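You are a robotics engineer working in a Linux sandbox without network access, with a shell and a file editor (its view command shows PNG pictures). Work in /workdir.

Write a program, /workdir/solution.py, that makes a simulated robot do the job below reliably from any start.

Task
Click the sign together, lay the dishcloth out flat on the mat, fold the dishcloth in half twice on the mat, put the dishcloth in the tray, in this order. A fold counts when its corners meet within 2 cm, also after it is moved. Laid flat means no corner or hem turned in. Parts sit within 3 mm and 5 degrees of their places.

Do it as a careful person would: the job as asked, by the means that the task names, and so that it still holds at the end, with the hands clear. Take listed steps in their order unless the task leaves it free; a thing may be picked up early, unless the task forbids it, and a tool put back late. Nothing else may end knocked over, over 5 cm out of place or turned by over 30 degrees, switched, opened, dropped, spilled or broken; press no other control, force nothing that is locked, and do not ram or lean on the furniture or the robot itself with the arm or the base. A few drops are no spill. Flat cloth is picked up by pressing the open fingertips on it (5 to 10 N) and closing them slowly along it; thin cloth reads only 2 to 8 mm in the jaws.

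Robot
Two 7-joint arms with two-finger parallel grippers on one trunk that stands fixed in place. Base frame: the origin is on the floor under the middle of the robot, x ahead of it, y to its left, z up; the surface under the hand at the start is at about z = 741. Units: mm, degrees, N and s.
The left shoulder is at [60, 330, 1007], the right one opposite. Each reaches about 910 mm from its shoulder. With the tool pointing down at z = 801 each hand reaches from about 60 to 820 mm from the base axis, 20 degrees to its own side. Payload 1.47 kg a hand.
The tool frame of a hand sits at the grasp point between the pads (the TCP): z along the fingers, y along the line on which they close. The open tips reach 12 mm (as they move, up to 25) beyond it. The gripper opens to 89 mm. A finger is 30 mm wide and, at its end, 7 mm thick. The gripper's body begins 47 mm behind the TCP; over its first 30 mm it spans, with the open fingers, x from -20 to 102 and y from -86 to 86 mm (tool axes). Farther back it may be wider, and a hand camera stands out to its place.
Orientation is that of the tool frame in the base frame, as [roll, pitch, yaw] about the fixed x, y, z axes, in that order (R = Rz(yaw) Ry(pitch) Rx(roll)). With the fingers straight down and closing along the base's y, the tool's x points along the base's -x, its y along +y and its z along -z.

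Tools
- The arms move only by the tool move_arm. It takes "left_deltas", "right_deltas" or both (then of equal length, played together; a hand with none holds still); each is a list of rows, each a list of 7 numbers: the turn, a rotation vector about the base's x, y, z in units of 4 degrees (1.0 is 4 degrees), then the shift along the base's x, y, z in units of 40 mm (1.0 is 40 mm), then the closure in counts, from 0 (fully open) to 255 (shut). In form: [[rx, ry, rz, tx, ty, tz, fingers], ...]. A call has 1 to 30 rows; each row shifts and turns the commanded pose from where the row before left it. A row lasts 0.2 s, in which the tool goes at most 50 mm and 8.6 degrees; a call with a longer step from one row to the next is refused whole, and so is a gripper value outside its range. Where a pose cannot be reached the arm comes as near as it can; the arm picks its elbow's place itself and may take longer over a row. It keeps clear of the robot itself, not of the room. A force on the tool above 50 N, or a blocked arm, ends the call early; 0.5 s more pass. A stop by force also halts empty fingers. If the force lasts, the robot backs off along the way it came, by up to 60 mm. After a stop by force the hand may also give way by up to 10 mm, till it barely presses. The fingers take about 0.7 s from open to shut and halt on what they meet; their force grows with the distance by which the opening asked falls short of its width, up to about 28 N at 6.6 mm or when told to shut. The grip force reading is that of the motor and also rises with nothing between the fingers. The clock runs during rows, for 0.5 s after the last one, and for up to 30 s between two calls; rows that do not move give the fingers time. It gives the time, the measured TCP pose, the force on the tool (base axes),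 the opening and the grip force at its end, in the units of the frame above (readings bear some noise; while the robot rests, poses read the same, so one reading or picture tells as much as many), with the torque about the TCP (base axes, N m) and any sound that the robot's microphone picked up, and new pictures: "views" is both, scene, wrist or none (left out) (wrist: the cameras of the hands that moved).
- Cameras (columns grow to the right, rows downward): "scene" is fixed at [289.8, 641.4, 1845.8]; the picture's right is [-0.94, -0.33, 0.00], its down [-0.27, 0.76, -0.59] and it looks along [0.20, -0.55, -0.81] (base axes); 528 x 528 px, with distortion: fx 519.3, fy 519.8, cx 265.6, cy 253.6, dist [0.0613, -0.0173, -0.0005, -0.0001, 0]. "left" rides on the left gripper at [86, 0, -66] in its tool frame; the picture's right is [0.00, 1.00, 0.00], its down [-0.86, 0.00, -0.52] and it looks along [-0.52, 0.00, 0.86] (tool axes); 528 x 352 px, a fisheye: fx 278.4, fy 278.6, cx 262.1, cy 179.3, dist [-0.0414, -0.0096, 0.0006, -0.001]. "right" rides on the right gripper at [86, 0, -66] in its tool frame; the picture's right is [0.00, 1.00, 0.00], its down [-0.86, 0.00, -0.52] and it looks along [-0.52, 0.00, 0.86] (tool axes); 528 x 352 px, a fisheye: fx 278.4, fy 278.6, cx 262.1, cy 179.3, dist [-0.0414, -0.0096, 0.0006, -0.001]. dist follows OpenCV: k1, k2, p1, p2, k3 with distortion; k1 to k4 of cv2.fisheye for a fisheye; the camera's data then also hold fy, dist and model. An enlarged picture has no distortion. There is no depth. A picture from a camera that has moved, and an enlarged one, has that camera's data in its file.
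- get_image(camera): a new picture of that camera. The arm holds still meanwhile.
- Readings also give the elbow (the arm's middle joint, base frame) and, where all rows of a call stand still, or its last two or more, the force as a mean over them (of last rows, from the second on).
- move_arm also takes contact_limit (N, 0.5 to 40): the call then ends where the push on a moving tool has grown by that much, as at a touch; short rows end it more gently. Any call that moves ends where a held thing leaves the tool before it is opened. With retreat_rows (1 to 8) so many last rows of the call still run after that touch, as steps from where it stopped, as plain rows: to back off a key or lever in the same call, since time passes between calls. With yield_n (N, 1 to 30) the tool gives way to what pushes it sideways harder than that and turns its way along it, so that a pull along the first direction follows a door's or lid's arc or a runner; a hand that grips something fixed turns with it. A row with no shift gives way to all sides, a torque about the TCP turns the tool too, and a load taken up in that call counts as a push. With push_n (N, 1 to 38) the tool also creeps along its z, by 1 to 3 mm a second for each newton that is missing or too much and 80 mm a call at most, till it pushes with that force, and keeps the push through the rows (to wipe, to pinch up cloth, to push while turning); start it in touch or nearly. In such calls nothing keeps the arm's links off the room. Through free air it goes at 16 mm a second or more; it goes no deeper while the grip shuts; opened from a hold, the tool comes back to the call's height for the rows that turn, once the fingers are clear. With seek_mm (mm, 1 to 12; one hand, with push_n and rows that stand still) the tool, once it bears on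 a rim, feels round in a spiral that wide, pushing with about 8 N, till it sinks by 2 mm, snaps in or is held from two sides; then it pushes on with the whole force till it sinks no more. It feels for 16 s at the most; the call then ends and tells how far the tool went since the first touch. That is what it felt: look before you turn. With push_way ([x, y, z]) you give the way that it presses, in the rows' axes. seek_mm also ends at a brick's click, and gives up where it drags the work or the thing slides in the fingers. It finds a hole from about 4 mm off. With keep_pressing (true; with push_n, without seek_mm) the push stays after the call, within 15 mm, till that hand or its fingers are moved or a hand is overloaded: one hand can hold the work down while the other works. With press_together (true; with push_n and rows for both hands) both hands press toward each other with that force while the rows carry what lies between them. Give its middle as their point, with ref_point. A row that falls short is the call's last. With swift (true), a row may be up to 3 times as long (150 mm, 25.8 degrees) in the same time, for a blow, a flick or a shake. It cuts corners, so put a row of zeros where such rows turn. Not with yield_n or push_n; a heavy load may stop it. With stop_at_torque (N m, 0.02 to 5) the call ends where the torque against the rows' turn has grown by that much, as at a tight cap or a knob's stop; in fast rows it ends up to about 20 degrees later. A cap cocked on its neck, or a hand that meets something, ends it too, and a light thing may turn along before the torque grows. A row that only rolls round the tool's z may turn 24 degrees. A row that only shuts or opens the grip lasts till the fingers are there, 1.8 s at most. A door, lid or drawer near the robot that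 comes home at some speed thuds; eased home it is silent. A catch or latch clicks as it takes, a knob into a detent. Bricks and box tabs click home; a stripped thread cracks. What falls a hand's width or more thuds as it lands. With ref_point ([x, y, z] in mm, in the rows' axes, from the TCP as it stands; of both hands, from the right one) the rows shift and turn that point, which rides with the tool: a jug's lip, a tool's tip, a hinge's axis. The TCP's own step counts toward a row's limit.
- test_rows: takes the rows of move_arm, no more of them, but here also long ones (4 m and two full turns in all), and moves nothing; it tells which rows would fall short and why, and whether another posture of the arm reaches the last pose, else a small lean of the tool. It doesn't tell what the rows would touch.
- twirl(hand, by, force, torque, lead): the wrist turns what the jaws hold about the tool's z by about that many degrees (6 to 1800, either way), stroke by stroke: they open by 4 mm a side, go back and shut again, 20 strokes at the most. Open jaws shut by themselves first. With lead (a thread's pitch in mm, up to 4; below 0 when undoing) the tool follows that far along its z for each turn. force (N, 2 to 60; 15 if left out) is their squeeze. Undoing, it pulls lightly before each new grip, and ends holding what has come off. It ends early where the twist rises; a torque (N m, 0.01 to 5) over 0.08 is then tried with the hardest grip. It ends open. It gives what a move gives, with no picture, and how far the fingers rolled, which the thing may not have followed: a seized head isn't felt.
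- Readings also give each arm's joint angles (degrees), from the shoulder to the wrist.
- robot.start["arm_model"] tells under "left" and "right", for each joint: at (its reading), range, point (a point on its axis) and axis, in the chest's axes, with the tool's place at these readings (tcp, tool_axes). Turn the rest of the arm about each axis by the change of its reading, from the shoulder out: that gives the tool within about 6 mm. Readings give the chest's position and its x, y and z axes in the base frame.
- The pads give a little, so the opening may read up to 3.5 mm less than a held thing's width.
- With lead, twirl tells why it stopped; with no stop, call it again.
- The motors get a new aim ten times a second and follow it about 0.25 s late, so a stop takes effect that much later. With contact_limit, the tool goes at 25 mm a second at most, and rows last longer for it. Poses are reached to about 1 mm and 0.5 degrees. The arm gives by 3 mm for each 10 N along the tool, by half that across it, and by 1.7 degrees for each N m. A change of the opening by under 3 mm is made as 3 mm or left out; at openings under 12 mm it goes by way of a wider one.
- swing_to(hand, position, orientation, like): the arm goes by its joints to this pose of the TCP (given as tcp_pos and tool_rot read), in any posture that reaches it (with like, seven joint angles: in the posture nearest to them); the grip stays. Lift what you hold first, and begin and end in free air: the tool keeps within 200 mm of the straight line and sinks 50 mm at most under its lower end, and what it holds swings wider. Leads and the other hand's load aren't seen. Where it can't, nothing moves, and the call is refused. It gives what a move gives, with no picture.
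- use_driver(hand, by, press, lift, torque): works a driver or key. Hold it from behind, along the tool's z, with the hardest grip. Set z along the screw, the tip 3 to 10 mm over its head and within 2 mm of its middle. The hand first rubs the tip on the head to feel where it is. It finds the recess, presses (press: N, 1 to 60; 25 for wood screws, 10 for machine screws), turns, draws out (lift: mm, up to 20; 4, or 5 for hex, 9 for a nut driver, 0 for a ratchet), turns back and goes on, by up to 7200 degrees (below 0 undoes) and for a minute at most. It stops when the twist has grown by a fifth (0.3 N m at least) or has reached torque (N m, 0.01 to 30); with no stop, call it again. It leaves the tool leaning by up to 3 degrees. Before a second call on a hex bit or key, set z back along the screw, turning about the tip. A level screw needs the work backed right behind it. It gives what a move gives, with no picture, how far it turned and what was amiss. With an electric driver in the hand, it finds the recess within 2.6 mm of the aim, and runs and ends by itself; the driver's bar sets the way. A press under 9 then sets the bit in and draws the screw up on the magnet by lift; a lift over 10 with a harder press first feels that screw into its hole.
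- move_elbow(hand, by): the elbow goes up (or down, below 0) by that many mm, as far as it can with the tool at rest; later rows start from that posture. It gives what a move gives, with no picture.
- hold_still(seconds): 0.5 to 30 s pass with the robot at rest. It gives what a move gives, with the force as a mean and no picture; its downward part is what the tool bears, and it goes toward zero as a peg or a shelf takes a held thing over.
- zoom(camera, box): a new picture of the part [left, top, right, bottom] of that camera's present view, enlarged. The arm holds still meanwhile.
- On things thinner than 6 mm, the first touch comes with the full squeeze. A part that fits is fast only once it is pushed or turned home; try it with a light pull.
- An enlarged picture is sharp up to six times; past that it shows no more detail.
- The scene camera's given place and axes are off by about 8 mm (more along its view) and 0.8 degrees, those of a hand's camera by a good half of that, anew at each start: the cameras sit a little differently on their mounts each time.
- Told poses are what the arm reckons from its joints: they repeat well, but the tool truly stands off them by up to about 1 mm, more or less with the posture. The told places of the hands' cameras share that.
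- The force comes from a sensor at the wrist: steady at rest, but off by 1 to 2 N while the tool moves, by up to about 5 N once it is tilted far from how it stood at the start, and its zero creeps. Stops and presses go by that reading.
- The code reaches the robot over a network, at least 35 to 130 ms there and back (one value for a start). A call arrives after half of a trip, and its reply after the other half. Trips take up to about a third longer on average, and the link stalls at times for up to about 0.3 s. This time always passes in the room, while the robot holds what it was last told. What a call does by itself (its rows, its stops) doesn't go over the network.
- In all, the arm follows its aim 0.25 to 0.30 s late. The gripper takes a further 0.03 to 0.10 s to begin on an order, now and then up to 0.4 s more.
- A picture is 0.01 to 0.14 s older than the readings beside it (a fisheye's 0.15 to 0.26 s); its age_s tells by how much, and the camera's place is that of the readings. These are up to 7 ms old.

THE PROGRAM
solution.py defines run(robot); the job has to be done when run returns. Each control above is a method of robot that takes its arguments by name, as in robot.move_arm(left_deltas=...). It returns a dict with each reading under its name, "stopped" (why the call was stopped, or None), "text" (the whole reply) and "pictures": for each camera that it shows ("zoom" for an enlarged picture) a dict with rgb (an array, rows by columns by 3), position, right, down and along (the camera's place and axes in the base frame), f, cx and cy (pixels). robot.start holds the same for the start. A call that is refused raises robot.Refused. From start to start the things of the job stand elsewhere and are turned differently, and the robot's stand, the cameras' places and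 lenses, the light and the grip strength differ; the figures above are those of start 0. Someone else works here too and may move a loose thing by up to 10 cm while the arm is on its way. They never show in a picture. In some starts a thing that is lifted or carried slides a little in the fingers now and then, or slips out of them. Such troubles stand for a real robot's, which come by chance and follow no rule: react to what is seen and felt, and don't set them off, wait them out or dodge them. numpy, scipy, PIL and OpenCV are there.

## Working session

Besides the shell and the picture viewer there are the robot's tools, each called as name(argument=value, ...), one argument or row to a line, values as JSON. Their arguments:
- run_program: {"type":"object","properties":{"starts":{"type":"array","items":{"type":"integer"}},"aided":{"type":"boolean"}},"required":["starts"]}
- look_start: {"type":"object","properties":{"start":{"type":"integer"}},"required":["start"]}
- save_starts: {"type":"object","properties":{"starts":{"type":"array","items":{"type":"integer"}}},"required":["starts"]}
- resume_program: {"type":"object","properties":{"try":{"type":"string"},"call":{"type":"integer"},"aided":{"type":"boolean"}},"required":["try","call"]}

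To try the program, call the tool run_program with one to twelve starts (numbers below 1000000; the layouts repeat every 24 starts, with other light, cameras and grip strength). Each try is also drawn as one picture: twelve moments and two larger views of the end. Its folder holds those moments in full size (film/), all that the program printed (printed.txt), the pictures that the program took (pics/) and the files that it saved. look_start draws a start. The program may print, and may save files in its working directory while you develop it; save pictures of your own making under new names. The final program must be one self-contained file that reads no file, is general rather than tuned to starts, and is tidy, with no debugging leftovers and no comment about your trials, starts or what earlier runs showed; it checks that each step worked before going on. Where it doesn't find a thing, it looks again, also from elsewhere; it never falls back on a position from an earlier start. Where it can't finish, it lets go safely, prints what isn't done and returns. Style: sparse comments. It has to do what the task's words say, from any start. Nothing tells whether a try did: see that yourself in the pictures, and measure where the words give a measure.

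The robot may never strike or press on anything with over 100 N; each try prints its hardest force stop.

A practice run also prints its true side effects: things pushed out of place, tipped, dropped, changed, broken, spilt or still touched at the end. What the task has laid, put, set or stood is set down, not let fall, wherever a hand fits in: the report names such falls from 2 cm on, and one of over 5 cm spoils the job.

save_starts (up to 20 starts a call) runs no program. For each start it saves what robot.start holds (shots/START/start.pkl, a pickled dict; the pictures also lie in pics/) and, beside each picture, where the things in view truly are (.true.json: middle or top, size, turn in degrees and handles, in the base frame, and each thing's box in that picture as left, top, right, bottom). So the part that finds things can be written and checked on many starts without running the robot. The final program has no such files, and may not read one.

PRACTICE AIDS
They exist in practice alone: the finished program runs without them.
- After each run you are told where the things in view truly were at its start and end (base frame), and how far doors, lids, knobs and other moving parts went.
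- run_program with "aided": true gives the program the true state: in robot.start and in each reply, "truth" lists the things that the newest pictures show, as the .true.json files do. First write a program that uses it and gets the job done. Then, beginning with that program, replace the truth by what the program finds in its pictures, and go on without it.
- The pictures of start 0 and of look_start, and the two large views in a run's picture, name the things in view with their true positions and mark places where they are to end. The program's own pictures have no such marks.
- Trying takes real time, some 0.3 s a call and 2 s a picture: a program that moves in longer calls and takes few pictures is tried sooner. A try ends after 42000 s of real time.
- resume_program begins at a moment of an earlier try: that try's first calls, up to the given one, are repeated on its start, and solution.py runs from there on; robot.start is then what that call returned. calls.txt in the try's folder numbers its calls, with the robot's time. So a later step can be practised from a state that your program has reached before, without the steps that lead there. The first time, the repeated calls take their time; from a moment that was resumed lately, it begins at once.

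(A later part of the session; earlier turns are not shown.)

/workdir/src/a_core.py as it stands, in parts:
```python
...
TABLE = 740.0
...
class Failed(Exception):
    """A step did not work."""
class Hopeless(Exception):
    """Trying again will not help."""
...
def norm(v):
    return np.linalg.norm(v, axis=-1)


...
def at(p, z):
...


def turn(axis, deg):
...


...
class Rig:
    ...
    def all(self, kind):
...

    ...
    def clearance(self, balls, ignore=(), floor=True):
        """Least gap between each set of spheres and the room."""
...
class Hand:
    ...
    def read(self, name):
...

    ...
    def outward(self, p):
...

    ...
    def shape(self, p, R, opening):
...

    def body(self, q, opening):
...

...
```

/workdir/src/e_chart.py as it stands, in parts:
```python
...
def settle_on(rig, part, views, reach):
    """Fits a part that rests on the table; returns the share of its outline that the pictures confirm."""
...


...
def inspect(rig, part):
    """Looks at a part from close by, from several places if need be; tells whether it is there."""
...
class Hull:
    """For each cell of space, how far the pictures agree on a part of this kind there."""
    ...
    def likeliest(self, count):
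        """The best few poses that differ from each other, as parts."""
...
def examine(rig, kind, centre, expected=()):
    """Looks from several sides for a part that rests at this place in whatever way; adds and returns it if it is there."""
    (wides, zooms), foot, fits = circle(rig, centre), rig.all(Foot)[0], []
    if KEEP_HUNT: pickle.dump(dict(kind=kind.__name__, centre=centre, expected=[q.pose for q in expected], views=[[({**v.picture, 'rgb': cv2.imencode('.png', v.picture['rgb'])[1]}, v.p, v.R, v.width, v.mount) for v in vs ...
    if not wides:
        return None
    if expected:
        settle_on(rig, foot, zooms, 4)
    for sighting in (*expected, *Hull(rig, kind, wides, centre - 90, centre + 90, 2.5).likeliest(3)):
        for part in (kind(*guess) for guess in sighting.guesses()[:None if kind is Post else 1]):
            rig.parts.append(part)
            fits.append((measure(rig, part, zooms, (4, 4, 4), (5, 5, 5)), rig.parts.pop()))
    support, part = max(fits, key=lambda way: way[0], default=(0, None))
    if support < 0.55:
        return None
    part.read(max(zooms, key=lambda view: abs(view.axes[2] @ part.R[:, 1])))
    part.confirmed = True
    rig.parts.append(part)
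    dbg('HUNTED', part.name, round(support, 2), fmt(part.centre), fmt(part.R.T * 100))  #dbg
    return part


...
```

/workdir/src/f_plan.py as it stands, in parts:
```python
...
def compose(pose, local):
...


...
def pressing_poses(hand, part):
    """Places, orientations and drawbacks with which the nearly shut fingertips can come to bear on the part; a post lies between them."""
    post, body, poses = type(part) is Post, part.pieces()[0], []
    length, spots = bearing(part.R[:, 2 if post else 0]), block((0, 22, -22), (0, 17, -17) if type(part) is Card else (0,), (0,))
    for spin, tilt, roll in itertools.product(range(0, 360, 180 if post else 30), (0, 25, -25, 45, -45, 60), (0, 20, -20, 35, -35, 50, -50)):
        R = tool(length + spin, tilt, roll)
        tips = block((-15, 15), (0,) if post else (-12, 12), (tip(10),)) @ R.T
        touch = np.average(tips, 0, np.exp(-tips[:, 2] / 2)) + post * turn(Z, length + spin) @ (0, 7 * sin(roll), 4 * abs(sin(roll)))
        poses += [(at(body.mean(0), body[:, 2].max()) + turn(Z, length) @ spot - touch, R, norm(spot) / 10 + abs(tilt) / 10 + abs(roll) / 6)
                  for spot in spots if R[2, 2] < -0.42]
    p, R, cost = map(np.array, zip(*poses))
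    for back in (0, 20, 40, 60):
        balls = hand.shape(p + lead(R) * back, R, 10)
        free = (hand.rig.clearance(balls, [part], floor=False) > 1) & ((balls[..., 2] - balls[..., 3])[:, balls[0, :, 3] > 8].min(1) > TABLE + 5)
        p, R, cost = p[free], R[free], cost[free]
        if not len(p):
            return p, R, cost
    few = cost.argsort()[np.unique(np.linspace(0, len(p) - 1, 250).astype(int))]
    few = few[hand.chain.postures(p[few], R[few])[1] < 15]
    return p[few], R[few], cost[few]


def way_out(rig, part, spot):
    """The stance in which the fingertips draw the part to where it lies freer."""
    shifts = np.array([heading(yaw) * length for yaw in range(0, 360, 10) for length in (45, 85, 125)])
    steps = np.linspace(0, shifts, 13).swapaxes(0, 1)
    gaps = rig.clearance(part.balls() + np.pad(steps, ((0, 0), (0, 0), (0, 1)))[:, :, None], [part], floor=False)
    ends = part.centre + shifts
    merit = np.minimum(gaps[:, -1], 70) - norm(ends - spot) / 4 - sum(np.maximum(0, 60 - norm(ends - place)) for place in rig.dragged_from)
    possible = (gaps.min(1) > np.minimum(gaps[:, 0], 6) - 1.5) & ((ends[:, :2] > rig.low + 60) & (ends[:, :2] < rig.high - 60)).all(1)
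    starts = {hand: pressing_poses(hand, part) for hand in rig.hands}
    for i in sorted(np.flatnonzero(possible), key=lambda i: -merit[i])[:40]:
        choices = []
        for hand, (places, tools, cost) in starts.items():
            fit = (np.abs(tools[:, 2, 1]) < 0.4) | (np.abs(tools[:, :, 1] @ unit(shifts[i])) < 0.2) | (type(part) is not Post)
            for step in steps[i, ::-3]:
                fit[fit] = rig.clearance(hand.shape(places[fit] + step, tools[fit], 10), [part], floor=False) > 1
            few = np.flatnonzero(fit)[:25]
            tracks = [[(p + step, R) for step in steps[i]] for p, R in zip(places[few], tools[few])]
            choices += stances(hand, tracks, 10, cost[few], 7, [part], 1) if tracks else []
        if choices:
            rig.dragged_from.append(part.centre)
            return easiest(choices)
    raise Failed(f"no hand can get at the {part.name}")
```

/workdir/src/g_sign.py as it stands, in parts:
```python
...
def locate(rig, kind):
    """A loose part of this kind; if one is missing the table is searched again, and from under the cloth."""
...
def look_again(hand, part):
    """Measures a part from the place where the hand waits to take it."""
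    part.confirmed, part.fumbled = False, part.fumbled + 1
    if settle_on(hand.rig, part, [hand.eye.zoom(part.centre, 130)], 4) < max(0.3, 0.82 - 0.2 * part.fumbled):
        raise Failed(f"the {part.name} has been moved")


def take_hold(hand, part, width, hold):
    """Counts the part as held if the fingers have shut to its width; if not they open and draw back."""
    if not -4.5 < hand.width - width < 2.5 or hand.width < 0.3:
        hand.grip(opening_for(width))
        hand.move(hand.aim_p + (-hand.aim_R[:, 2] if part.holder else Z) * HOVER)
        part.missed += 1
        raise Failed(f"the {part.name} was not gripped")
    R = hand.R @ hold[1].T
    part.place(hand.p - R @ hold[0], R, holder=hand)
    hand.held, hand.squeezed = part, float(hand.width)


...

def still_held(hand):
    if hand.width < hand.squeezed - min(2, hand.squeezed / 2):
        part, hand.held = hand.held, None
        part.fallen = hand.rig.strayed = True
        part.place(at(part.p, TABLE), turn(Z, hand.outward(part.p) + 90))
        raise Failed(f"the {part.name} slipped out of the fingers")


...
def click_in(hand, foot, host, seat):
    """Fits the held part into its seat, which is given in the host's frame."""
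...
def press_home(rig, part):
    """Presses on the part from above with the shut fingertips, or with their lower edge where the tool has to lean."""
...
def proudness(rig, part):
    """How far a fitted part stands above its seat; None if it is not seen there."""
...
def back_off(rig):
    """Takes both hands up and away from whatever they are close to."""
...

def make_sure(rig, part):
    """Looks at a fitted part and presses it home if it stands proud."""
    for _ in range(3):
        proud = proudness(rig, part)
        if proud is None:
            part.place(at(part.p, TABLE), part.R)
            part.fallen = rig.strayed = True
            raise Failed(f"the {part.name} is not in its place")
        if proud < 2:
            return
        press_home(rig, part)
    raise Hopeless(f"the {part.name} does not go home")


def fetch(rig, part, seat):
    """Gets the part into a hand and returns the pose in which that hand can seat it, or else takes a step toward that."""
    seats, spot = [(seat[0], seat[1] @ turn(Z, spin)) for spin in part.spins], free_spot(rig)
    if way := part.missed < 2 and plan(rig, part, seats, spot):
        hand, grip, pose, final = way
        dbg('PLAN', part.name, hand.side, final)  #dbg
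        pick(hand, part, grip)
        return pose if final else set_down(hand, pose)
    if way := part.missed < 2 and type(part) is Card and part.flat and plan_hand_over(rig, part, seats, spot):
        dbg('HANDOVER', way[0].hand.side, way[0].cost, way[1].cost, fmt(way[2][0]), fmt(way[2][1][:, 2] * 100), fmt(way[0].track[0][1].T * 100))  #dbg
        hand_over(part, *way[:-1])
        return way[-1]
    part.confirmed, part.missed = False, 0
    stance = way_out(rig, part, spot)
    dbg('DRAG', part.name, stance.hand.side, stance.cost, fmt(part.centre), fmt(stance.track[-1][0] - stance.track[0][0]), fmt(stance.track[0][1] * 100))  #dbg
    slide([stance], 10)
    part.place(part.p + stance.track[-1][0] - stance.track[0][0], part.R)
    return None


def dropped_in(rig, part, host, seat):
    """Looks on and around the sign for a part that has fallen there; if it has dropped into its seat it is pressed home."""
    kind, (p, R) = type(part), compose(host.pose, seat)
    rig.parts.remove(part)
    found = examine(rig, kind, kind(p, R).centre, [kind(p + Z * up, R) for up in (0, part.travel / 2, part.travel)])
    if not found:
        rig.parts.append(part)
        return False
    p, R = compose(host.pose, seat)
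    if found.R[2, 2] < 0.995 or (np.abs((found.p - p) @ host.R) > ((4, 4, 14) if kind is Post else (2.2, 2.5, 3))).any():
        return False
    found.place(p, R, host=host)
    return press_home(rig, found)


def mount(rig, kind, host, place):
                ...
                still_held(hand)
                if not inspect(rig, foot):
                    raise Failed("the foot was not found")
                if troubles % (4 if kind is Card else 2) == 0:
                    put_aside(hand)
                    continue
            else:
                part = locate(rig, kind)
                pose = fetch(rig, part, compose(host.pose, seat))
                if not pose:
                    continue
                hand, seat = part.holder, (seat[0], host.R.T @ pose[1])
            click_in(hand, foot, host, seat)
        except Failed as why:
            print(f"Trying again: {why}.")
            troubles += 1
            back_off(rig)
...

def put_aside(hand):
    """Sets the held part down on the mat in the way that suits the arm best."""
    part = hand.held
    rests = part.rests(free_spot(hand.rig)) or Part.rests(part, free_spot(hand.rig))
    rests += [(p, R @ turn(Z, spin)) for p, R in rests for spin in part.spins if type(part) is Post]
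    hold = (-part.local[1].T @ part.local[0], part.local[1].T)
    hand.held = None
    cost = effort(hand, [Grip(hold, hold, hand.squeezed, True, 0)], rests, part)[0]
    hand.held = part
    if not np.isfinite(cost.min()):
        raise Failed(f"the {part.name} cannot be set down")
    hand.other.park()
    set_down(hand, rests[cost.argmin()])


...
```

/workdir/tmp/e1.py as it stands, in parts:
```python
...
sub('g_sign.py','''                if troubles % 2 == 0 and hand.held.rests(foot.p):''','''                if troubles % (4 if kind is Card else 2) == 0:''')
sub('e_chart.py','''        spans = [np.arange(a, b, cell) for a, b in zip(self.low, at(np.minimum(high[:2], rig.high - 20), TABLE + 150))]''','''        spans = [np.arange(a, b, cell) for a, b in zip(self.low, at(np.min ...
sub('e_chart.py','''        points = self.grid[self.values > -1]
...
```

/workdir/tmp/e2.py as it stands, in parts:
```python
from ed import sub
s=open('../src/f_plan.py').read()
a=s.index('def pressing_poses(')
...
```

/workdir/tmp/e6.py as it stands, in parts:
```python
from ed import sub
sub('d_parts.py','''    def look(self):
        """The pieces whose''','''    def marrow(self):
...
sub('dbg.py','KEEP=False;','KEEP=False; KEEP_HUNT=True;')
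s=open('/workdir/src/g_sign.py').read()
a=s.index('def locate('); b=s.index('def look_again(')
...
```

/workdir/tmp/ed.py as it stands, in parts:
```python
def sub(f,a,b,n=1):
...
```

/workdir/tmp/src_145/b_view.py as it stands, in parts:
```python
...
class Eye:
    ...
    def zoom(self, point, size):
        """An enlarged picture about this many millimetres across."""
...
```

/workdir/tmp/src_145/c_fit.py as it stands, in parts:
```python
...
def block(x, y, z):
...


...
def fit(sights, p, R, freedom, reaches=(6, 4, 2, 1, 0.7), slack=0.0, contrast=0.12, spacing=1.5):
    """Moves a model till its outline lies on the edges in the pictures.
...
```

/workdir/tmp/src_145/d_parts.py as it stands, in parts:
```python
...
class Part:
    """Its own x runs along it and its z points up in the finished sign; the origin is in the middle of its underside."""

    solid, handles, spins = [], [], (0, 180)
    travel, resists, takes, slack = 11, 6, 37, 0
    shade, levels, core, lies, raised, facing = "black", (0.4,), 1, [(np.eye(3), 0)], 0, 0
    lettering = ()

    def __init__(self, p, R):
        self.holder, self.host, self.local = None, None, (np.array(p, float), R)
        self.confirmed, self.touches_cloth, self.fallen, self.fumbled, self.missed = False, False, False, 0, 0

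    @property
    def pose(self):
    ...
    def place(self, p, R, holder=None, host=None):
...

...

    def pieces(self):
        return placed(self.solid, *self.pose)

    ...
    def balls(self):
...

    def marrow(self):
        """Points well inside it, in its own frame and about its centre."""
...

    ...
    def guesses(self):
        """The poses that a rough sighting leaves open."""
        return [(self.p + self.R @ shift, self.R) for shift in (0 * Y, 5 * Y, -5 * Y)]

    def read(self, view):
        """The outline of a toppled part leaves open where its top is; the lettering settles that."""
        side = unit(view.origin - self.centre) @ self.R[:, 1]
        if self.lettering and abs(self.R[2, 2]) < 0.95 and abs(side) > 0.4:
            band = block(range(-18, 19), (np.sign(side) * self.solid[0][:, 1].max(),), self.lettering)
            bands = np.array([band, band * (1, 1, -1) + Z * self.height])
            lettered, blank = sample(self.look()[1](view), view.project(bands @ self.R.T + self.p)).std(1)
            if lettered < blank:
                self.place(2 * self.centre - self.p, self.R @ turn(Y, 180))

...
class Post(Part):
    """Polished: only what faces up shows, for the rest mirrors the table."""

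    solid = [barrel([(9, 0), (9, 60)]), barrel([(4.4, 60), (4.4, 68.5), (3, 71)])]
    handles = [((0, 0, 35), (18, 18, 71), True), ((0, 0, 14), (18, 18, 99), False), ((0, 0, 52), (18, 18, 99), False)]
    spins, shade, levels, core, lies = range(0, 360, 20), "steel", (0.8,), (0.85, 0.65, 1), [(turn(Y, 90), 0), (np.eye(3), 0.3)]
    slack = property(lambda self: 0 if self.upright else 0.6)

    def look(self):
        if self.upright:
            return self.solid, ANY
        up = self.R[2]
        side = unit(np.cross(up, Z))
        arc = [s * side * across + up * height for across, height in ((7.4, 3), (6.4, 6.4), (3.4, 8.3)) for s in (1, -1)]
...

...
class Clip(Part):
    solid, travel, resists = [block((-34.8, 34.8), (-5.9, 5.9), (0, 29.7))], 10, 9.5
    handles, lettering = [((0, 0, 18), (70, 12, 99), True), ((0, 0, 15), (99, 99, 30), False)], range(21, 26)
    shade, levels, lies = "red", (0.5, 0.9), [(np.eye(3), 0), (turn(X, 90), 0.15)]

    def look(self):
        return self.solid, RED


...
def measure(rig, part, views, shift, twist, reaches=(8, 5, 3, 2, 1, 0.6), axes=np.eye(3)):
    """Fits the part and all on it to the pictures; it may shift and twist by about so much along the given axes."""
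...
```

```bash
cd /workdir && cp -r src tmp/src_146 && grep -n "dragged_from\|strayed\|disturbed" src/a_core.py && cd tmp && cat > p147.py <<'P'
from ed import sub
# 1 examine
sub('e_chart.py','''    for sighting in (*expected, *Hull(rig, kind, wides, centre - 90, centre + 90, 2.5).likeliest(3)):
''','''    hull = Hull(rig, kind, wides, centre - 90, centre + 90, 2.5)
    for sighting in (*expected, *hull.likeliest(3)):
''')
sub('e_chart.py','''            fits.append((measure(rig, part, zooms, (4, 4, 4), (5, 5, 5)), rig.parts.pop()))
''','''            support = measure(rig, part, zooms, (4, 4, 4), (5, 5, 5))
            fits.append((support + 0.2 * hull.at(part.marrow() @ part.R.T + part.centre)[0].mean(), rig.parts.pop()))
''')
sub('e_chart.py','if support < 0.55:','if support < 0.58:')
# 3, 5
sub('d_parts.py','if self.lettering and abs(self.R[2, 2]) < 0.95 and','if self.lettering and self.R[2, 2] < 0.95 and')
sub('d_parts.py','return [(self.p + self.R @ shift, self.R) for shift in (0 * Y, 5 * Y, -5 * Y)]','return [(self.p + shift * np.cross(Z, self.R[:, 0]), self.R) for shift in (0, 5, -5)]')
# 2
sub('d_parts.py','''    travel, resists, takes, slack = 11, 6, 37, 0
''','''    travel, resists, takes, slack, leeway = 11, 6, 37, 0, (2.2, 2.5, 3, 6)
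''')
sub('d_parts.py','''    slack = property(lambda self: 0 if self.upright else 0.6)
''','''    slack, leeway = property(lambda self: 0 if self.upright else 0.6), (4, 4, 14, 6)
''')
sub('d_parts.py','''    solid, travel, resists = [block((-34.8, 34.8), (-5.9, 5.9), (0, 29.7))], 10, 9.5
''','''    solid, travel, resists, leeway = [block((-34.8, 34.8), (-5.9, 5.9), (0, 29.7))], 10, 9.5, (2.5, 4, 8, 10)
''')
sub('d_parts.py','''    def pieces(self):
''','''    def sits_in(self, p, R):
        """Whether a push from above is all that it needs to take on this upright pose."""
        return (np.abs([*((self.p - p) @ R), np.degrees(np.arccos(min(1, self.R[2, 2])))]) < self.leeway).all()

    def pieces(self):
''')
s=open('/workdir/src/g_sign.py').read()
a=s.index('def make_sure'); b=s.index('def fetch')
s=s[:a]+'''def make_sure(rig, part):
    """Looks at a fitted part and presses it home if it stands proud; tells whether it is seen in its seat."""
    for _ in range(3):
        proud = proudness(rig, part)
        if proud is None or proud < 2:
            return proud is not None
        press_home(rig, part)
    raise Hopeless(f"the {part.name} does not go home")


'''+s[b:]
a=s.index('def dropped_in'); b=s.index('def put_aside')
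s=s[:a]+'''def look_on_sign(rig, part, p, R):
    """Looks for a part that has fallen at its seat; it may have dropped in or, if it is the card, stick there askew."""
    kind = type(part)
    expected = [kind(p + Z * up, R) for up in (0, part.travel / 2, part.travel)]
    askew = [R @ turn(Y, twist) for twist in (32, -32) if kind is Card]
    rig.parts.remove(part)
    if not examine(rig, kind, expected[0].centre, expected + [kind(expected[1].centre - A[:, 2] * part.height / 2, A) for A in askew]):
        rig.parts.append(part)


def dropped_in(rig, kind, host, seat):
    """Presses home a loose part that is known to sit in its seat; tells whether there was one."""
    for part in rig.all(kind):
        if part.confirmed and not (part.host or part.holder) and part.sits_in(*compose(host.pose, seat)):
            part.place(*compose(host.pose, seat), host=host)
            return press_home(rig, part) and (make_sure(rig, part) or True)
    return False


def mount(rig, kind, host, place):
    """Gets one part into its place on the host, picking up from wherever a failed attempt has left off."""
    foot, seat, troubles = rig.all(Foot)[0], (np.array(place, float), np.eye(3)), 0
    foot.confirmed = False
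    for _ in range(18):
        hand = next((hand for hand in rig.hands if hand.held), None)
        try:
            for part in rig.all(kind):
                if part.host and norm(part.local[0] - place) < 10:
                    if make_sure(rig, part):
                        return
                    lose(rig, part, "is not in its place")
                fallen, part.fallen = part.fallen, False
                if fallen and norm((part.p - compose(host.pose, seat)[0])[:2]) < 30:
                    look_on_sign(rig, part, *compose(host.pose, seat))
            if hand:
                still_held(hand)
                if not inspect(rig, foot):
                    raise Failed("the foot was not found")
                if troubles % (4 if kind is Card else 2) == 0:
                    put_aside(hand)
                    continue
            else:
                if dropped_in(rig, kind, host, seat):
                    return
                part = locate(rig, kind)
                if dropped_in(rig, kind, host, seat):
                    return
                pose = not part.host and fetch(rig, part, compose(host.pose, seat))
                if not pose:
                    continue
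                hand, seat = part.holder, (seat[0], host.R.T @ pose[1])
            click_in(hand, foot, host, seat)
        except Failed as why:
            print(f"Trying again: {why}.")
            troubles += 1
            back_off(rig)
    raise Hopeless(f"the {kind.__name__.lower()} could not be fitted")


'''+s[b:]
open('/workdir/src/g_sign.py','w').write(s)
P
python p147.py; sed -n 1,140p ../src/a_core.py
```

```text
217:        self.mat, self.tray, self.low, self.high, self.doubted, self.dragged_from = None, None, None, None, [], []
218:        self.strayed, self.uncovered, self.clicks = False, False, 0
231:    disturbed = property(lambda self: self.strayed or self.uncovered or any(part.fumbled > 1 for part in self.parts))
"""Click the price sign together, then lay out, fold twice and put away the dishcloth."""
import collections
import contextlib
import functools
import itertools
import re

import cv2
import numpy as np
from scipy.optimize import least_squares
from scipy.spatial.transform import Rotation

X, Y, Z = np.eye(3)
TABLE = 740.0
MAT = 741.0


class Failed(Exception):
    """A step did not work."""


class Hopeless(Exception):
    """Trying again will not help."""


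# ---------------------------------------------------------------- geometry

def unit(v):
    v = np.asarray(v, float)
    return v / np.linalg.norm(v, axis=-1, keepdims=True)


def norm(v):
    return np.linalg.norm(v, axis=-1)


def sin(deg):
    return np.sin(np.radians(deg))


def cos(deg):
    return np.cos(np.radians(deg))


def wrap(deg, period=360):
    return (deg + period / 2) % period - period / 2


def heading(deg):
    return np.array([cos(deg), sin(deg), 0.0])


def bearing(v):
    return np.degrees(np.arctan2(v[1], v[0]))


def at(p, z):
    return np.array([p[0], p[1], z], float)


def turn(axis, deg):
    return Rotation.from_rotvec(unit(axis) * np.radians(deg)).as_matrix()


def turn_between(R0, R1):
    return Rotation.from_matrix(R1 @ R0.T).as_rotvec(degrees=True)


def tool(azimuth, tilt=0.0, roll=0.0):
    """Fingers down, camera side toward the azimuth; a positive tilt points them to that side."""
    return turn(Z, azimuth) @ turn(Y, -tilt) @ turn(X, roll) @ np.diag([1.0, -1.0, -1.0])


def tip(width):
    """How far the fingertips reach beyond the TCP at this opening."""
    return 12 + 13 * np.sqrt(max(0.0, 1 - (width / 89) ** 2))


def ramp(n):
    return np.arange(1, n + 1) / n


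def polyline(points, step):
    points = np.array(points, float)
    s = np.r_[0, np.cumsum(norm(np.diff(points, axis=0)))]
    marks = ramp(int(np.ceil(s[-1] / step))) * s[-1]
    return np.stack([np.interp(marks, s, column) for column in points.T], 1)


class Box:
    def __init__(self, centre, R, size):
        self.centre, self.R, self.half = np.array(centre, float), R, np.array(size, float) / 2

    def lattice(self):
        return block(*np.outer(self.half, np.linspace(-1, 1, 7))) @ self.R.T + self.centre

    def distance(self, points):
        d = np.abs((points - self.centre) @ self.R) - self.half
        return norm(np.maximum(d, 0)) + np.minimum(d.max(-1), 0)

    def hides(self, origin, points, margin):
        start, ways = (origin - self.centre) @ self.R, (points - origin) @ self.R + 1e-9
        a, b = (-self.half - margin - start) / ways, (self.half + margin - start) / ways
        enter, leave = np.minimum(a, b).max(-1), np.maximum(a, b).min(-1)
        return (enter < leave) & (enter < 1) & (enter > 0)


def boxed(pieces, p, R):
    return [Box(p + R @ (piece.min(0) + piece.max(0)) / 2, R, np.ptp(piece, axis=0)) for piece in pieces]


def balls_in(low, high, radius):
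    """Spheres (x, y, z, r) that line the inside of a box."""
    low, high = np.array(low) + radius, np.array(high) - radius
    axes = [np.linspace(a, b, 1 + int(np.ceil(abs(b - a) / (1.6 * radius) - 1e-6))) for a, b in zip(low, high)]
    return np.array([(*p, radius) for p in itertools.product(*axes)])


@functools.lru_cache(None)
def hand_shape(width):
    w, t = width / 2, tip(width)
    linkage = [(x, w + y, t - z, 10) for x in (-4, 4) for y, z in ((10, 46), (22, 55), (34, 64), (42 - w / 5, 68 + w / 4))]
    finger = np.vstack([balls_in((-15, w, t - 14), (15, w + 7, t), 3.5),
                        balls_in((-15, w, t - 44), (15, w + 14, t - 13), 7), linkage])
    body = np.vstack([balls_in((-24, -51, -75), (24, 51, -46), 12),
                      balls_in((-36, -52, -175), (36, 52, -70), 26),
                      balls_in((-54, -18, -122), (-30, 18, -80), 12),
                      balls_in((76, -20, -102), (110, 20, -60), 14),
                      [(45, 0, -115, 12), (65, 0, -103, 12), (0, 0, -200, 44), (0, 0, -245, 48)]])
    return np.vstack([finger, finger * [1, -1, 1, 1], body])


# ---------------------------------------------------------------- kinematics

class Chain:
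    """Batched kinematics of one arm, from the model that the robot tells."""

    def __init__(self, start, side):
        model = start["arm_model"][side]
        origin, axes = np.array(start["chest position"]), np.array(start["chest axes"])
```

```bash
cd /workdir/tmp && cat > p147b.py <<'P'
from ed import sub
sub('g_sign.py','''def still_held(hand):
    if hand.width < hand.squeezed - min(2, hand.squeezed / 2):
        part, hand.held = hand.held, None
        part.fallen = hand.rig.strayed = True
        part.place(at(part.p, TABLE), turn(Z, hand.outward(part.p) + 90))
        raise Failed(f"the {part.name} slipped out of the fingers")
''','''def lose(hand, part, how):
    """Gives a part up as fallen from where it last was."""
    part.fallen, part.confirmed, hand.rig.strayed = True, False, True
    part.place(at(part.p, TABLE), turn(Z, hand.outward(part.p) + 90))
    raise Failed(f"the {part.name} {how}")


def still_held(hand):
    if hand.width < hand.squeezed - min(2, hand.squeezed / 2):
        part, hand.held = hand.held, None
        lose(hand, part, "slipped out of the fingers")
''')
sub('g_sign.py','''            return press_home(rig, part) and (make_sure(rig, part) or True)
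''','''            felt = press_home(rig, part)
            if not (make_sure(rig, part) or felt):
                lose(rig.right, part, "is not in its place")
            return True
''')
sub('g_sign.py','''lose(rig, part, "is not in its place")''','''lose(rig.right, part, "is not in its place")''')
sub('g_sign.py','''                if dropped_in(rig, kind, host, seat):
                    return
                part = locate(rig, kind)
''','''                part = locate(rig, kind)
''')
sub('g_sign.py','pose = not part.host and fetch(','pose = fetch(')
# 4
sub('g_sign.py','''    part.confirmed, part.fumbled = False, part.fumbled + 1
    if settle_on(hand.rig, part, [hand.eye.zoom(part.centre, 130)], 4) < max(0.3, 0.82 - 0.2 * part.fumbled):
''','''    part.confirmed, part.fumbled, hand.rig.fumbles = False, part.fumbled + 1, hand.rig.fumbles + 1
    if settle_on(hand.rig, part, [hand.eye.zoom(part.centre, 130)], 4) < max(0.3, 0.82 - 0.2 * hand.rig.fumbles):
''')
sub('g_sign.py','''    hand.held, hand.squeezed = part, float(hand.width)
''','''    hand.held, hand.squeezed, hand.rig.fumbles = part, float(hand.width), 0
''')
sub('a_core.py','self.strayed, self.uncovered, self.clicks = False, False, 0','self.strayed, self.uncovered, self.clicks, self.fumbles = False, False, 0, 0')
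sub('a_core.py','self.doubted, self.dragged_from =','self.doubted, self.dragged =')
# 6, 7
sub('g_sign.py','''    part.confirmed, part.missed = False, 0
    stance''','''    part.confirmed, part.missed = False, 0
    for foot in rig.all(Foot):
        if norm(part.centre - foot.p) < 200:
            inspect(rig, foot)
    stance''')
sub('f_plan.py','for place in rig.dragged_from)','for place in rig.dragged)')
sub('f_plan.py','''    for i in sorted(np.flatnonzero(possible), key=lambda i: -merit[i])[:40]:
''','''    for margin, i in itertools.product((7, 1), sorted(np.flatnonzero(possible), key=lambda i: -merit[i])[:40]):
''')
sub('f_plan.py','''                fit[fit] = rig.clearance(hand.shape(places[fit] + step, tools[fit], 10), [part], floor=False) > 1
''','''                balls = hand.shape(places[fit] + step, tools[fit], 10)
                balls[..., 3] += (margin - 1) * (balls[..., 3] > 8)
                fit[fit] = rig.clearance(balls, [part], floor=False) > 1
''')
sub('f_plan.py','rig.dragged_from.append(part.centre)','rig.dragged += [part.centre, ends[i]]')
sub('f_plan.py','''        poses += [(at(body.mean(0), body[:, 2].max()) + turn(Z, length) @ spot - touch, R, norm(spot) / 10 + abs(tilt) / 10 + abs(roll) / 6)
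                  for spot in spots if R[2, 2] < -0.42]
''','''        awkward = abs(tilt) / 10 + abs(roll) / 6 + 6 * (abs(tilt) > 30 and type(part) is Card)
        poses += [(at(body.mean(0), body[:, 2].max()) + turn(Z, length) @ spot - touch, R, norm(spot) / 10 + awkward)
                  for spot in spots if R[2, 2] < -0.42]
''')
P
python p147b.py; sed -n 205,416p ../src/a_core.py; cat t_mc.py
```

```text
        return np.stack(balls, 1)


# ---------------------------------------------------------------- motion

class Rig:
    """The robot with its latest readings and what is known to stand around it."""

    def __init__(self, robot):
        self.robot, self.reading, self.settled, self.rows_played = robot, robot.start, False, 0
        self.fixtures, self.parts = {"unseen": [Box((950, 0, TABLE + 130), np.eye(3), (460, 1400, 260))]}, []
        self.trunk = Box((-35, 0, 1100), np.eye(3), (140, 340, 720))
        self.mat, self.tray, self.low, self.high, self.doubted, self.dragged = None, None, None, None, [], []
        self.strayed, self.uncovered, self.clicks, self.fumbles = False, False, 0, 0
        self.left, self.right = self.hands = Hand(self, "left"), Hand(self, "right")

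    def call(self, control, **arguments):
        try:
            reply = getattr(self.robot, control)(**arguments)
        except self.robot.Refused as why:
            raise Failed(f"{control} was refused: {why}") from None
        if "left_tcp_pos" in reply:
            self.reading, self.settled = reply, control == "hold_still"
        self.clicks += "snap" in reply["text"]
        return reply

    disturbed = property(lambda self: self.strayed or self.uncovered or any(part.fumbled > 1 for part in self.parts))

    def all(self, kind):
        return [part for part in self.parts if type(part) is kind]

    def settle(self):
        """Pictures lag behind the readings, so they only count once the arms have come to rest."""
        if not self.settled:
            self.call("hold_still", seconds=0.8)

    def play(self, tracks, **options):
        """Runs (position, orientation, opening) rows for each hand; None keeps a value. Returns why it stopped."""
        for first in range(0, len(next(iter(tracks.values()))), 30):
            before = {hand: (hand.aim_p, hand.aim_R) for hand in tracks}
            rows = {hand.side + "_deltas": [hand.row(*pose) for pose in track[first:first + 30]]
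                    for hand, track in tracks.items()}
            try:
                stopped = self.call("move_arm", views="none", **rows, **options)["stopped"]
            except Failed:
                for hand, aim in before.items():
                    hand.aim_p, hand.aim_R = aim
                raise
            self.rows_played = first + next((int(n) for n in re.findall(r"in row (\d+)", stopped or "")), 30)
            for hand in tracks:
                if stopped or "push_n" in options:
                    hand.aim_p = hand.p
                if stopped and norm(turn_between(hand.R, hand.aim_R)) > 1.5:
                    hand.aim_R = hand.R
            if stopped:
                return stopped
        return None

    def clearance(self, balls, ignore=(), floor=True):
        """Least gap between each set of spheres and the room."""
        gap = balls[..., 2] - TABLE if floor else np.full(balls.shape[:-1], 999.0)
        loose = [part.boxes() for part in self.parts if part not in ignore and not part.holder]
        for box in itertools.chain([self.trunk], *self.fixtures.values(), *loose):
            gap = np.minimum(gap, box.distance(balls[..., :3]))
        return (gap - balls[..., 3]).min(-1)


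class Hand:
    def __init__(self, rig, side):
        self.rig, self.side = rig, side
        self.sign = 1 if side == "left" else -1
        self.chain = Chain(rig.robot.start, side)
        self.aim_p, self.aim_R = self.p, self.R
        self.opening = 0.0 if self.read("finger_force") > 10 else float(self.width)
        self.held, self.squeezed = None, 0.0
        self.eye = Eye(self)

    def read(self, name):
        return np.array(self.rig.reading[f"{self.side}_{name}"], float)

    p = property(lambda self: self.read("tcp_pos"))
    R = property(lambda self: Rotation.from_euler("xyz", self.read("tool_rot"), degrees=True).as_matrix())
    q = property(lambda self: self.read("joint angles"))
    width = property(lambda self: self.read("gripper_width"))
    force = property(lambda self: self.read("ft_force"))
    torque = property(lambda self: self.read("wrist_torque"))
    other = property(lambda self: self.rig.right if self.sign > 0 else self.rig.left)

    def outward(self, p):
        return bearing(p - self.chain.shoulder)

    def row(self, p, R, opening):
        p = self.aim_p if p is None else np.array(p, float)
        R = self.aim_R if R is None else R
        self.opening = self.opening if opening is None else float(opening)
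        row = [*turn_between(self.aim_R, R) / 4, *(p - self.aim_p) / 40, np.clip(255 * (1 - self.opening / 89), 0, 255)]
        self.aim_p, self.aim_R = p, R
        return [float(v) for v in row]

    def play(self, track, **options):
        return self.rig.play({self: track}, **options)

    def line(self, p=None, R=None, opening=None, step=25.0, rows=None):
        p = self.aim_p if p is None else np.array(p, float)
        spin = np.zeros(3) if R is None else turn_between(self.aim_R, R)
        rows = rows or int(max(1, np.ceil(norm(p - self.aim_p) / step), np.ceil(norm(spin) / 6)))
        return [(self.aim_p + (p - self.aim_p) * t,
                 Rotation.from_rotvec(spin * t, degrees=True).as_matrix() @ self.aim_R, opening) for t in ramp(rows)]

    def move(self, p=None, R=None, opening=None, step=25.0, rest=0):
        """A straight move through free air, which has to arrive; it sinks slowly, since a stop takes effect late."""
        p, R = self.aim_p if p is None else p, self.aim_R if R is None else R
        step = min(step, 8 / max(0.01, -unit(p - self.aim_p + 1e-9)[2]))
        for _ in range(2):
            stopped = self.play(self.line(p, R, opening, step) + [(None, None, None)] * rest)
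            if stopped:
                break
            if norm(self.p - p) < 3 and norm(turn_between(self.R, R)) < 2:
                return
            self.aim_p, self.aim_R = self.p, self.R
        raise Failed(f"the {self.side} hand did not arrive: {stopped or 'out of reach'}")

    def grip(self, opening):
        if opening != self.opening:
            self.play([(None, None, opening)] + [(None, None, None)] * (2 if opening == 0 else 0))

    def shape(self, p, R, opening):
        balls = np.vstack([hand_shape(round(float(opening))), *([self.held.balls()] if self.held else [])])
        centres = np.einsum("nij,kj->nki", np.reshape(R, (-1, 3, 3)), balls[:, :3]) + np.reshape(p, (-1, 1, 3))
        return np.concatenate([centres, np.broadcast_to(balls[:, 3:], (*centres.shape[:2], 1))], 2)

    def body(self, q, opening):
        p, R = self.chain.forward(q)[:2]
        return np.concatenate([self.shape(p, R, opening), self.chain.links(q)], 1)

    def room(self, q, opening, ignore=(), alone=False):
        """Least gap to the room and, unless that is going to make way, to the other arm in each posture."""
        mine = self.body(q, opening)
        if alone:
            return self.rig.clearance(mine, ignore)
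        theirs = self.other.body(self.other.q[None], self.other.width)[0]
        large, theirs = mine[:, mine[0, :, 3] > 10], theirs[theirs[:, 3] > 10]
        apart = norm(large[:, :, None, :3] - theirs[:, :3]) - large[:, :, None, 3] - theirs[:, 3]
        return np.minimum(self.rig.clearance(mine, ignore), apart.min((1, 2)) - 30)

    def routes(self, goal):
        """Ways to the goal in joint space: straight, with the arm raised, with the base turning apart, and by detours."""
        start, base = self.q, np.arange(7) == 0
        ups = [np.array([0, -lift, 0, fold, 0, 0, 0.0]) for lift, fold in ((12, 0), (20, 15), (32, 20), (45, 35))]
        detours = (start + goal) / 2 + np.random.default_rng(0).normal(size=(80, 7)) * np.linspace(12, 40, 80)[:, None]
        vias = [[start + up, goal + up] for up in ups] + [[via] for via in (np.where(base, start, goal), np.where(base, goal, start), *detours)]
        return [[start, goal]] + [[start, *np.clip(via, *(self.chain.limits + [6, -6]).T), goal] for via in vias]

    def route(self, goal):
        """The first way that keeps well clear, or else the clearest."""
        ends, best = self.room(np.array([self.q, goal]), self.width).min(), (-np.inf, None)
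        for i, via in enumerate(self.routes(goal)):
            gap = self.room(polyline(via, 4), self.width).min()
            if gap > best[0]:
                best = gap, via
            if best[0] > min(30 if i < 4 else 15, ends - 2):
                break
        if best[0] < min(6, ends - 2):
            dbg2('route', self.q.round(), goal.round(), self.other.q.round(), best[0], ends)  #dbg
            raise Failed(f"no clear way for the {self.side} arm")
        return best[1]

    def swing(self, q):
        """Goes to a posture along the joints' straight line, in parts that the robot takes as given."""
        start = self.q
        p = self.chain.forward(start + (q - start) * np.linspace(0, 1, 13)[:, None])[0]
        bulge = norm(p - np.linspace(p[0], p[-1], 13)).max()
        if bulge > 120 or p[:, 2].min() < min(p[0, 2], p[-1, 2]) - 30:
            self.swing((start + q) / 2)
            return self.swing(q)
        p, R = (v[0] for v in self.chain.forward(q[None])[:2])
        try:
            stopped = self.rig.call("swing_to", hand=self.side, position=p.tolist(), like=q.tolist(),
                                    orientation=Rotation.from_matrix(R).as_euler("xyz", degrees=True).tolist())["stopped"]
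        except Failed:
            if np.abs(q - start).max() < 25:
                raise
            self.swing((start + q) / 2)
            return self.swing(q)
        self.aim_p, self.aim_R = (self.p, self.R) if stopped else (p, R)
        if stopped:
            raise Failed(f"the {self.side} arm was stopped: {stopped}")

    def go(self, p, R, q=None):
        if q is None:
            (q,), (strain,) = self.chain.postures(p, R)
            if strain > 100:
                raise Failed(f"the {self.side} arm cannot reach {np.round(p)}")
        if np.abs(q - self.q).max() < 12 and self.room(polyline([self.q, q + 1e-3], 3), self.width).min() > 10:
            return self.move(p, R)
        try:
            for posture in self.route(q)[1:]:
                self.swing(posture)
        except Failed:
            self.chain.balked = np.vstack([self.chain.balked, q])
            raise

    def home_in(self, p, R):
        """Corrects for the play in the joints."""
        self.move(p, R, step=10, rest=2)
        if norm(self.p - p) > 0.4:
            self.move(self.aim_p + p - self.p, rest=2)

    def park(self):
        p = np.array([330, self.sign * 600, 1010.0])
        if norm(self.p - p) > 20:
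            self.go(p, tool(self.outward(p)))
exec(open('/workdir/tmp/t_drop.py').read().split("if __name__=='__main__':\n  rng")[0])
names=[73,75,76,77,78,79,82,83,85,86,87,89,90,91,94,95,72,74,80]
def truths(n):
    T={}
    for f in glob.glob('/workdir/shots/%d/pics/*.true.json'%(n%24)):
        j=json.load(open(f)); j=j if isinstance(j,list) else next(v for v in j.values() if isinstance(v,list))
        for t in j: T[t['name']]=t
    return T
ORD=[Post,Frame,Card,Clip]; NM={Frame:'card frame',Card:'offer card',Clip:'header clip'}
def case(k):
    rng=np.random.default_rng(k); n=rng.choice(names); rig=load(n); rig.fixtures['leaflet'].reverse(); foot=rig.parts[0]; kind=ORD[k%4]; T=truths(n)
    for K,place in ((Post,(32,0,14)),(Post,(-32,0,14)),(Frame,(0,0,74)),(Card,(0,0,91)),(Clip,(0,0,141))):
        pose=compose(foot.pose,(np.array(place,float),np.eye(3)))
        if K is kind: seat=pose
        elif ORD.index(K)<ORD.index(kind): q=K(Z,np.eye(3)); q.place(*pose,host=foot); rig.parts.append(q)
        elif NM[K] in T: rig.parts.append(true_part(T[NM[K]]))
    for _ in range(3000):
        c=foot.p+rng.normal(size=3)*(15,30,0)+X*58; yaw=rng.choice((90,-90))+rng.normal()*15; R=turn(Z,yaw)@turn(X,rng.choice((90,-90)))
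        part=lying(c,yaw) if kind is Post else Card(at(c,741)-R[:,2]*30,R) if kind is Card else side(kind,at(c,750 if kind is Frame else 746),yaw)
        g=rig.clearance(np.pad(np.vstack([b.lattice() for b in part.boxes()]),((0,0),(0,1)))[None],floor=False)[0]
        if g>0 and (part.centre-rig.fixtures['leaflet'][0].centre)@rig.fixtures['leaflet'][0].R[:,0]<0 and c[0]>foot.p[0]+15: break
    else: return case(k+1000)
    rig.parts.append(part); return n,rig,part,[(seat[0],seat[1]@turn(Z,s)) for s in part.spins],g
def story(rig,part,seats):
    out=[]
    for _ in range(6):
        spot=free_spot(rig); w=plan(rig,part,seats,spot)
        if w: return out+[w[0].side[0]+('F' if w[3] else 'S')]
        if type(part) is Card and plan_hand_over(rig,part,seats,spot): return out+['HO']
        try: s=way_out(rig,part,spot)
        except Failed: return out+['STUCK']
        d=s.track[-1][0]-s.track[0][0]; part.place(part.p+d,part.R); out.append('drag%s t%d'%(fmt(d[:2]),np.degrees(np.arccos(-s.track[0][1][2,2]))))
    return out+['LOOP']
if __name__=='__main__':
  for k in eval(sys.argv[1]):
    n,rig,part,seats,g=case(k); t=time.time(); foot=rig.parts[0]
    print(k,n,part.name,fmt((part.centre-foot.p)[:2]),'x%d'%foot.p[0],'gap',round(g),story(rig,part,seats),round(time.time()-t),flush=True)
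```

```bash
cd /workdir && ./mk.sh e70 && python -c "import solution" && cd tmp && timeout 500 python t_mc.py "range(0,12)"; cd ..; cat src/dbg.py | head -60
```

```text
0 72 post [56,19] x715 gap 16 ['lS'] 1
1 74 frame [58,4] x716 gap 2 ['drag[0,-45] t34', 'rS'] 2
2 95 card [42,-86] x715 gap 0 ['drag[-80,-96] t24', 'HO'] 10
3 95 clip [53,-8] x715 gap 0 ['drag[0,-125] t59', 'rS'] 2
4 91 post [55,50] x714 gap 9 ['lS'] 1
5 90 frame [57,-35] x716 gap 4 ['drag[0,-125] t59', 'rS'] 3
6 86 card [62,2] x764 gap 0 ['drag[0,45] t34', 'drag[0,45] t31', 'drag[-15,84] t24', 'STUCK'] 24
7 74 clip [62,-8] x716 gap 10 ['drag[-22,-123] t42', 'rS'] 2
8 91 post [57,26] x714 gap 15 ['lF'] 0
9 91 frame [44,39] x714 gap 7 ['lS'] 0
10 94 card [36,-108] x663 gap 4 ['drag[-108,-63] t0', 'HO'] 10
11 76 clip [57,20] x664 gap 11 ['drag[0,-125] t50', 'rS'] 2

# ======== development only
import pickle, time
np.set_printoptions(precision=2, suppress=True, linewidth=200)
LOG = []; CAP=1300; VERBOSE=False
_call = Rig.call
def _logged(self, control, **a):
    if len(LOG)>CAP: raise Hopeless("call cap")
    r = _call(self, control, **a); LOG.append(r); return r
Rig.call = _logged
def show(h, tag=''):
    r = h.rig.reading; s = h.side
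    extra = ' / '.join(l for l in r['text'].split('\n') if l and not l.startswith(('left_', 'right_', 'chest', 'time', 'left joints', 'right joints')))
    print(tag, '#%d' % len(LOG), 't', r['time'], s[0], r[s + '_tcp_pos'], r[s + '_tool_rot'], 'F', r[s + '_ft_force'], 'T', r[s + '_wrist_torque'], 'w', r[s + '_gripper_width'], 'q', np.round(r[s + '_joint angles']).astype(int).tolist(), extra)
def truth(rig, name, say=True):
    for r in LOG[::-1] + [rig.robot.start]:
        t = [t for t in r.get('truth') or [] if t['name'] == name]
        if t:
            if say: print('  T', name, [(k.get('centre', k.get('top')), k.get('yaw'), k.get('tilt'), k.get('foot_top_z')) for k in t])
            return t
def dzoom(h, P, size):
    p, R = h.p, h.R
    Q = np.array([[0, 1, 0], [-.8567, 0, -.5158], [-.5158, 0, .8567]]) @ (R.T @ (P - p) - [86, 0, -66])
    r = np.hypot(Q[0], Q[1]) + 1e-9; th = np.arctan2(r, Q[2]); d = th * (1 - .0414 * th ** 2)
    u = 278 * d * Q[:2] / r + [264, 176]; hw = min(174, size / 2 / norm(Q) * 278); u = np.clip(u, hw, [528 - hw, 352 - hw])
    return h.rig.call('zoom', camera=h.side, box=[int(u[0] - hw), int(u[1] - hw), int(u[0] + hw), int(u[1] + hw)])['pictures']['zoom']
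def dlook(P, yaw, elev, dist):
    R = tool(yaw, 90 - elev + 31)
    return np.array(P) - R @ [-.5158, 0, .8567] * dist - R @ [86, 0, -66], R
def nextcfg():
    import fcntl; lock=open('/workdir/dev/lock','w'); fcntl.flock(lock,fcntl.LOCK_EX)
    L = open('/workdir/dev/cfgs.txt').read().strip().split('\n'); open('/workdir/dev/cfgs.txt', 'w').write('\n'.join(L[1:]) + '\n'); print('CFG', L[0]); return eval('dict(%s)' % L[0])
def true_part(t):
    cls={'sign foot':Foot,'sign post':Post,'card frame':Frame,'offer card':Card,'header clip':Clip}[t['name']]
    R=turn(Z,t['yaw'])
    if cls is Post and t['tilt']>45: R=R@turn(Y,90)
    if cls is Card: R=R@turn(X,-t['tilt'])
    q=cls(np.zeros(3),R); q.place(np.array(t['centre'],float)-R[:,2]*q.height/2,R)
    if cls in (Foot,Frame) and q.p[2]<745: q.place(at(q.p,TABLE),R)
    return q
def true_scene(rig,T):
    M=np.array(T['mat'][0]['top']); F=at(M+[225,100,0],740)
    rig.parts=[Foot(F,turn(Z,-90))]+[true_part(t) for n in ('sign post','card frame','offer card','header clip') for t in T[n]]
    c=T['offer card'][0]; rig.fixtures['block']=[Box(at(np.array(c['centre'])-heading(c['yaw']+90)*1.5,TABLE+10),turn(Z,c['yaw']),(76,28,20))]
    t=T['show tray'][0]; rig.tray=Box(at(t['top'],772),turn(Z,t['yaw']+90),(412,280,64)); rig.fixtures['tray']=walls(rig.tray)
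    t=T['leaflet'][0] if 'leaflet' in T else dict(centre=F+[185,30,0],yaw=-90)
    c=np.array(t['centre'],float); R=turn(Z,t['yaw'])
    rig.fixtures['leaflet']=[Box(at(c,873)+R@[0,s*46,0],R@turn(X,s*19),(420,10,282)) for s in (1,-1)]
    return M
_measure=measure; SHOTS=[]; KEEP=False; KEEP_HUNT=True; MUTE=None
def measure(rig,part,views,*a,**k):
    p0,R0=part.centre,part.R; before=part.pose; s=_measure(rig,part,views,*a,**k)
    if KEEP: pickle.dump(dict(name=part.name,before=before,after=part.pose,held=bool(part.holder),a=a,k=k,screens=[(b.centre,b.R,b.half*2) for b in screens(rig,part)],views=[({**v.picture,'rgb':cv2.imencode('.png',v.picture['rgb'])[1]},v.p,v.R,v.width,v.mount) for v in views]),open('m%03d.pkl'%len(SHOTS),'wb'))
    if MUTE is not None: MUTE.append(s)
    else: (dbg if s<.62 or norm(part.centre-p0)>3.5 else dbg2)('  meas m%d'%len(SHOTS),part.name,'sup %.2f'%s,part.centre.round(1),'d',(part.centre-p0).round(1),turn_between(R0,part.R).round(1))
    for v in views:
        im=(255*(v.rgb/255)**.7).astype(np.uint8); pts=np.vstack([outline(v,placed(m.look()[0],*m.pose),screens(rig,m),2)[0] for m in rig.parts if m.stands_on(part)])
        for u in v.project(pts): cv2.circle(im,tuple((u*8).round().astype(int).tolist()),11,(0,255,0),-1,shift=3)
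        cv2.putText(im,'%d %s %.2f'%(len(LOG),part.name,s),(5,30),0,1,(255,0,255),2); cv2.imwrite('m%03d.jpg'%len(SHOTS),im[...,::-1]); SHOTS.append(0)
    return s
```

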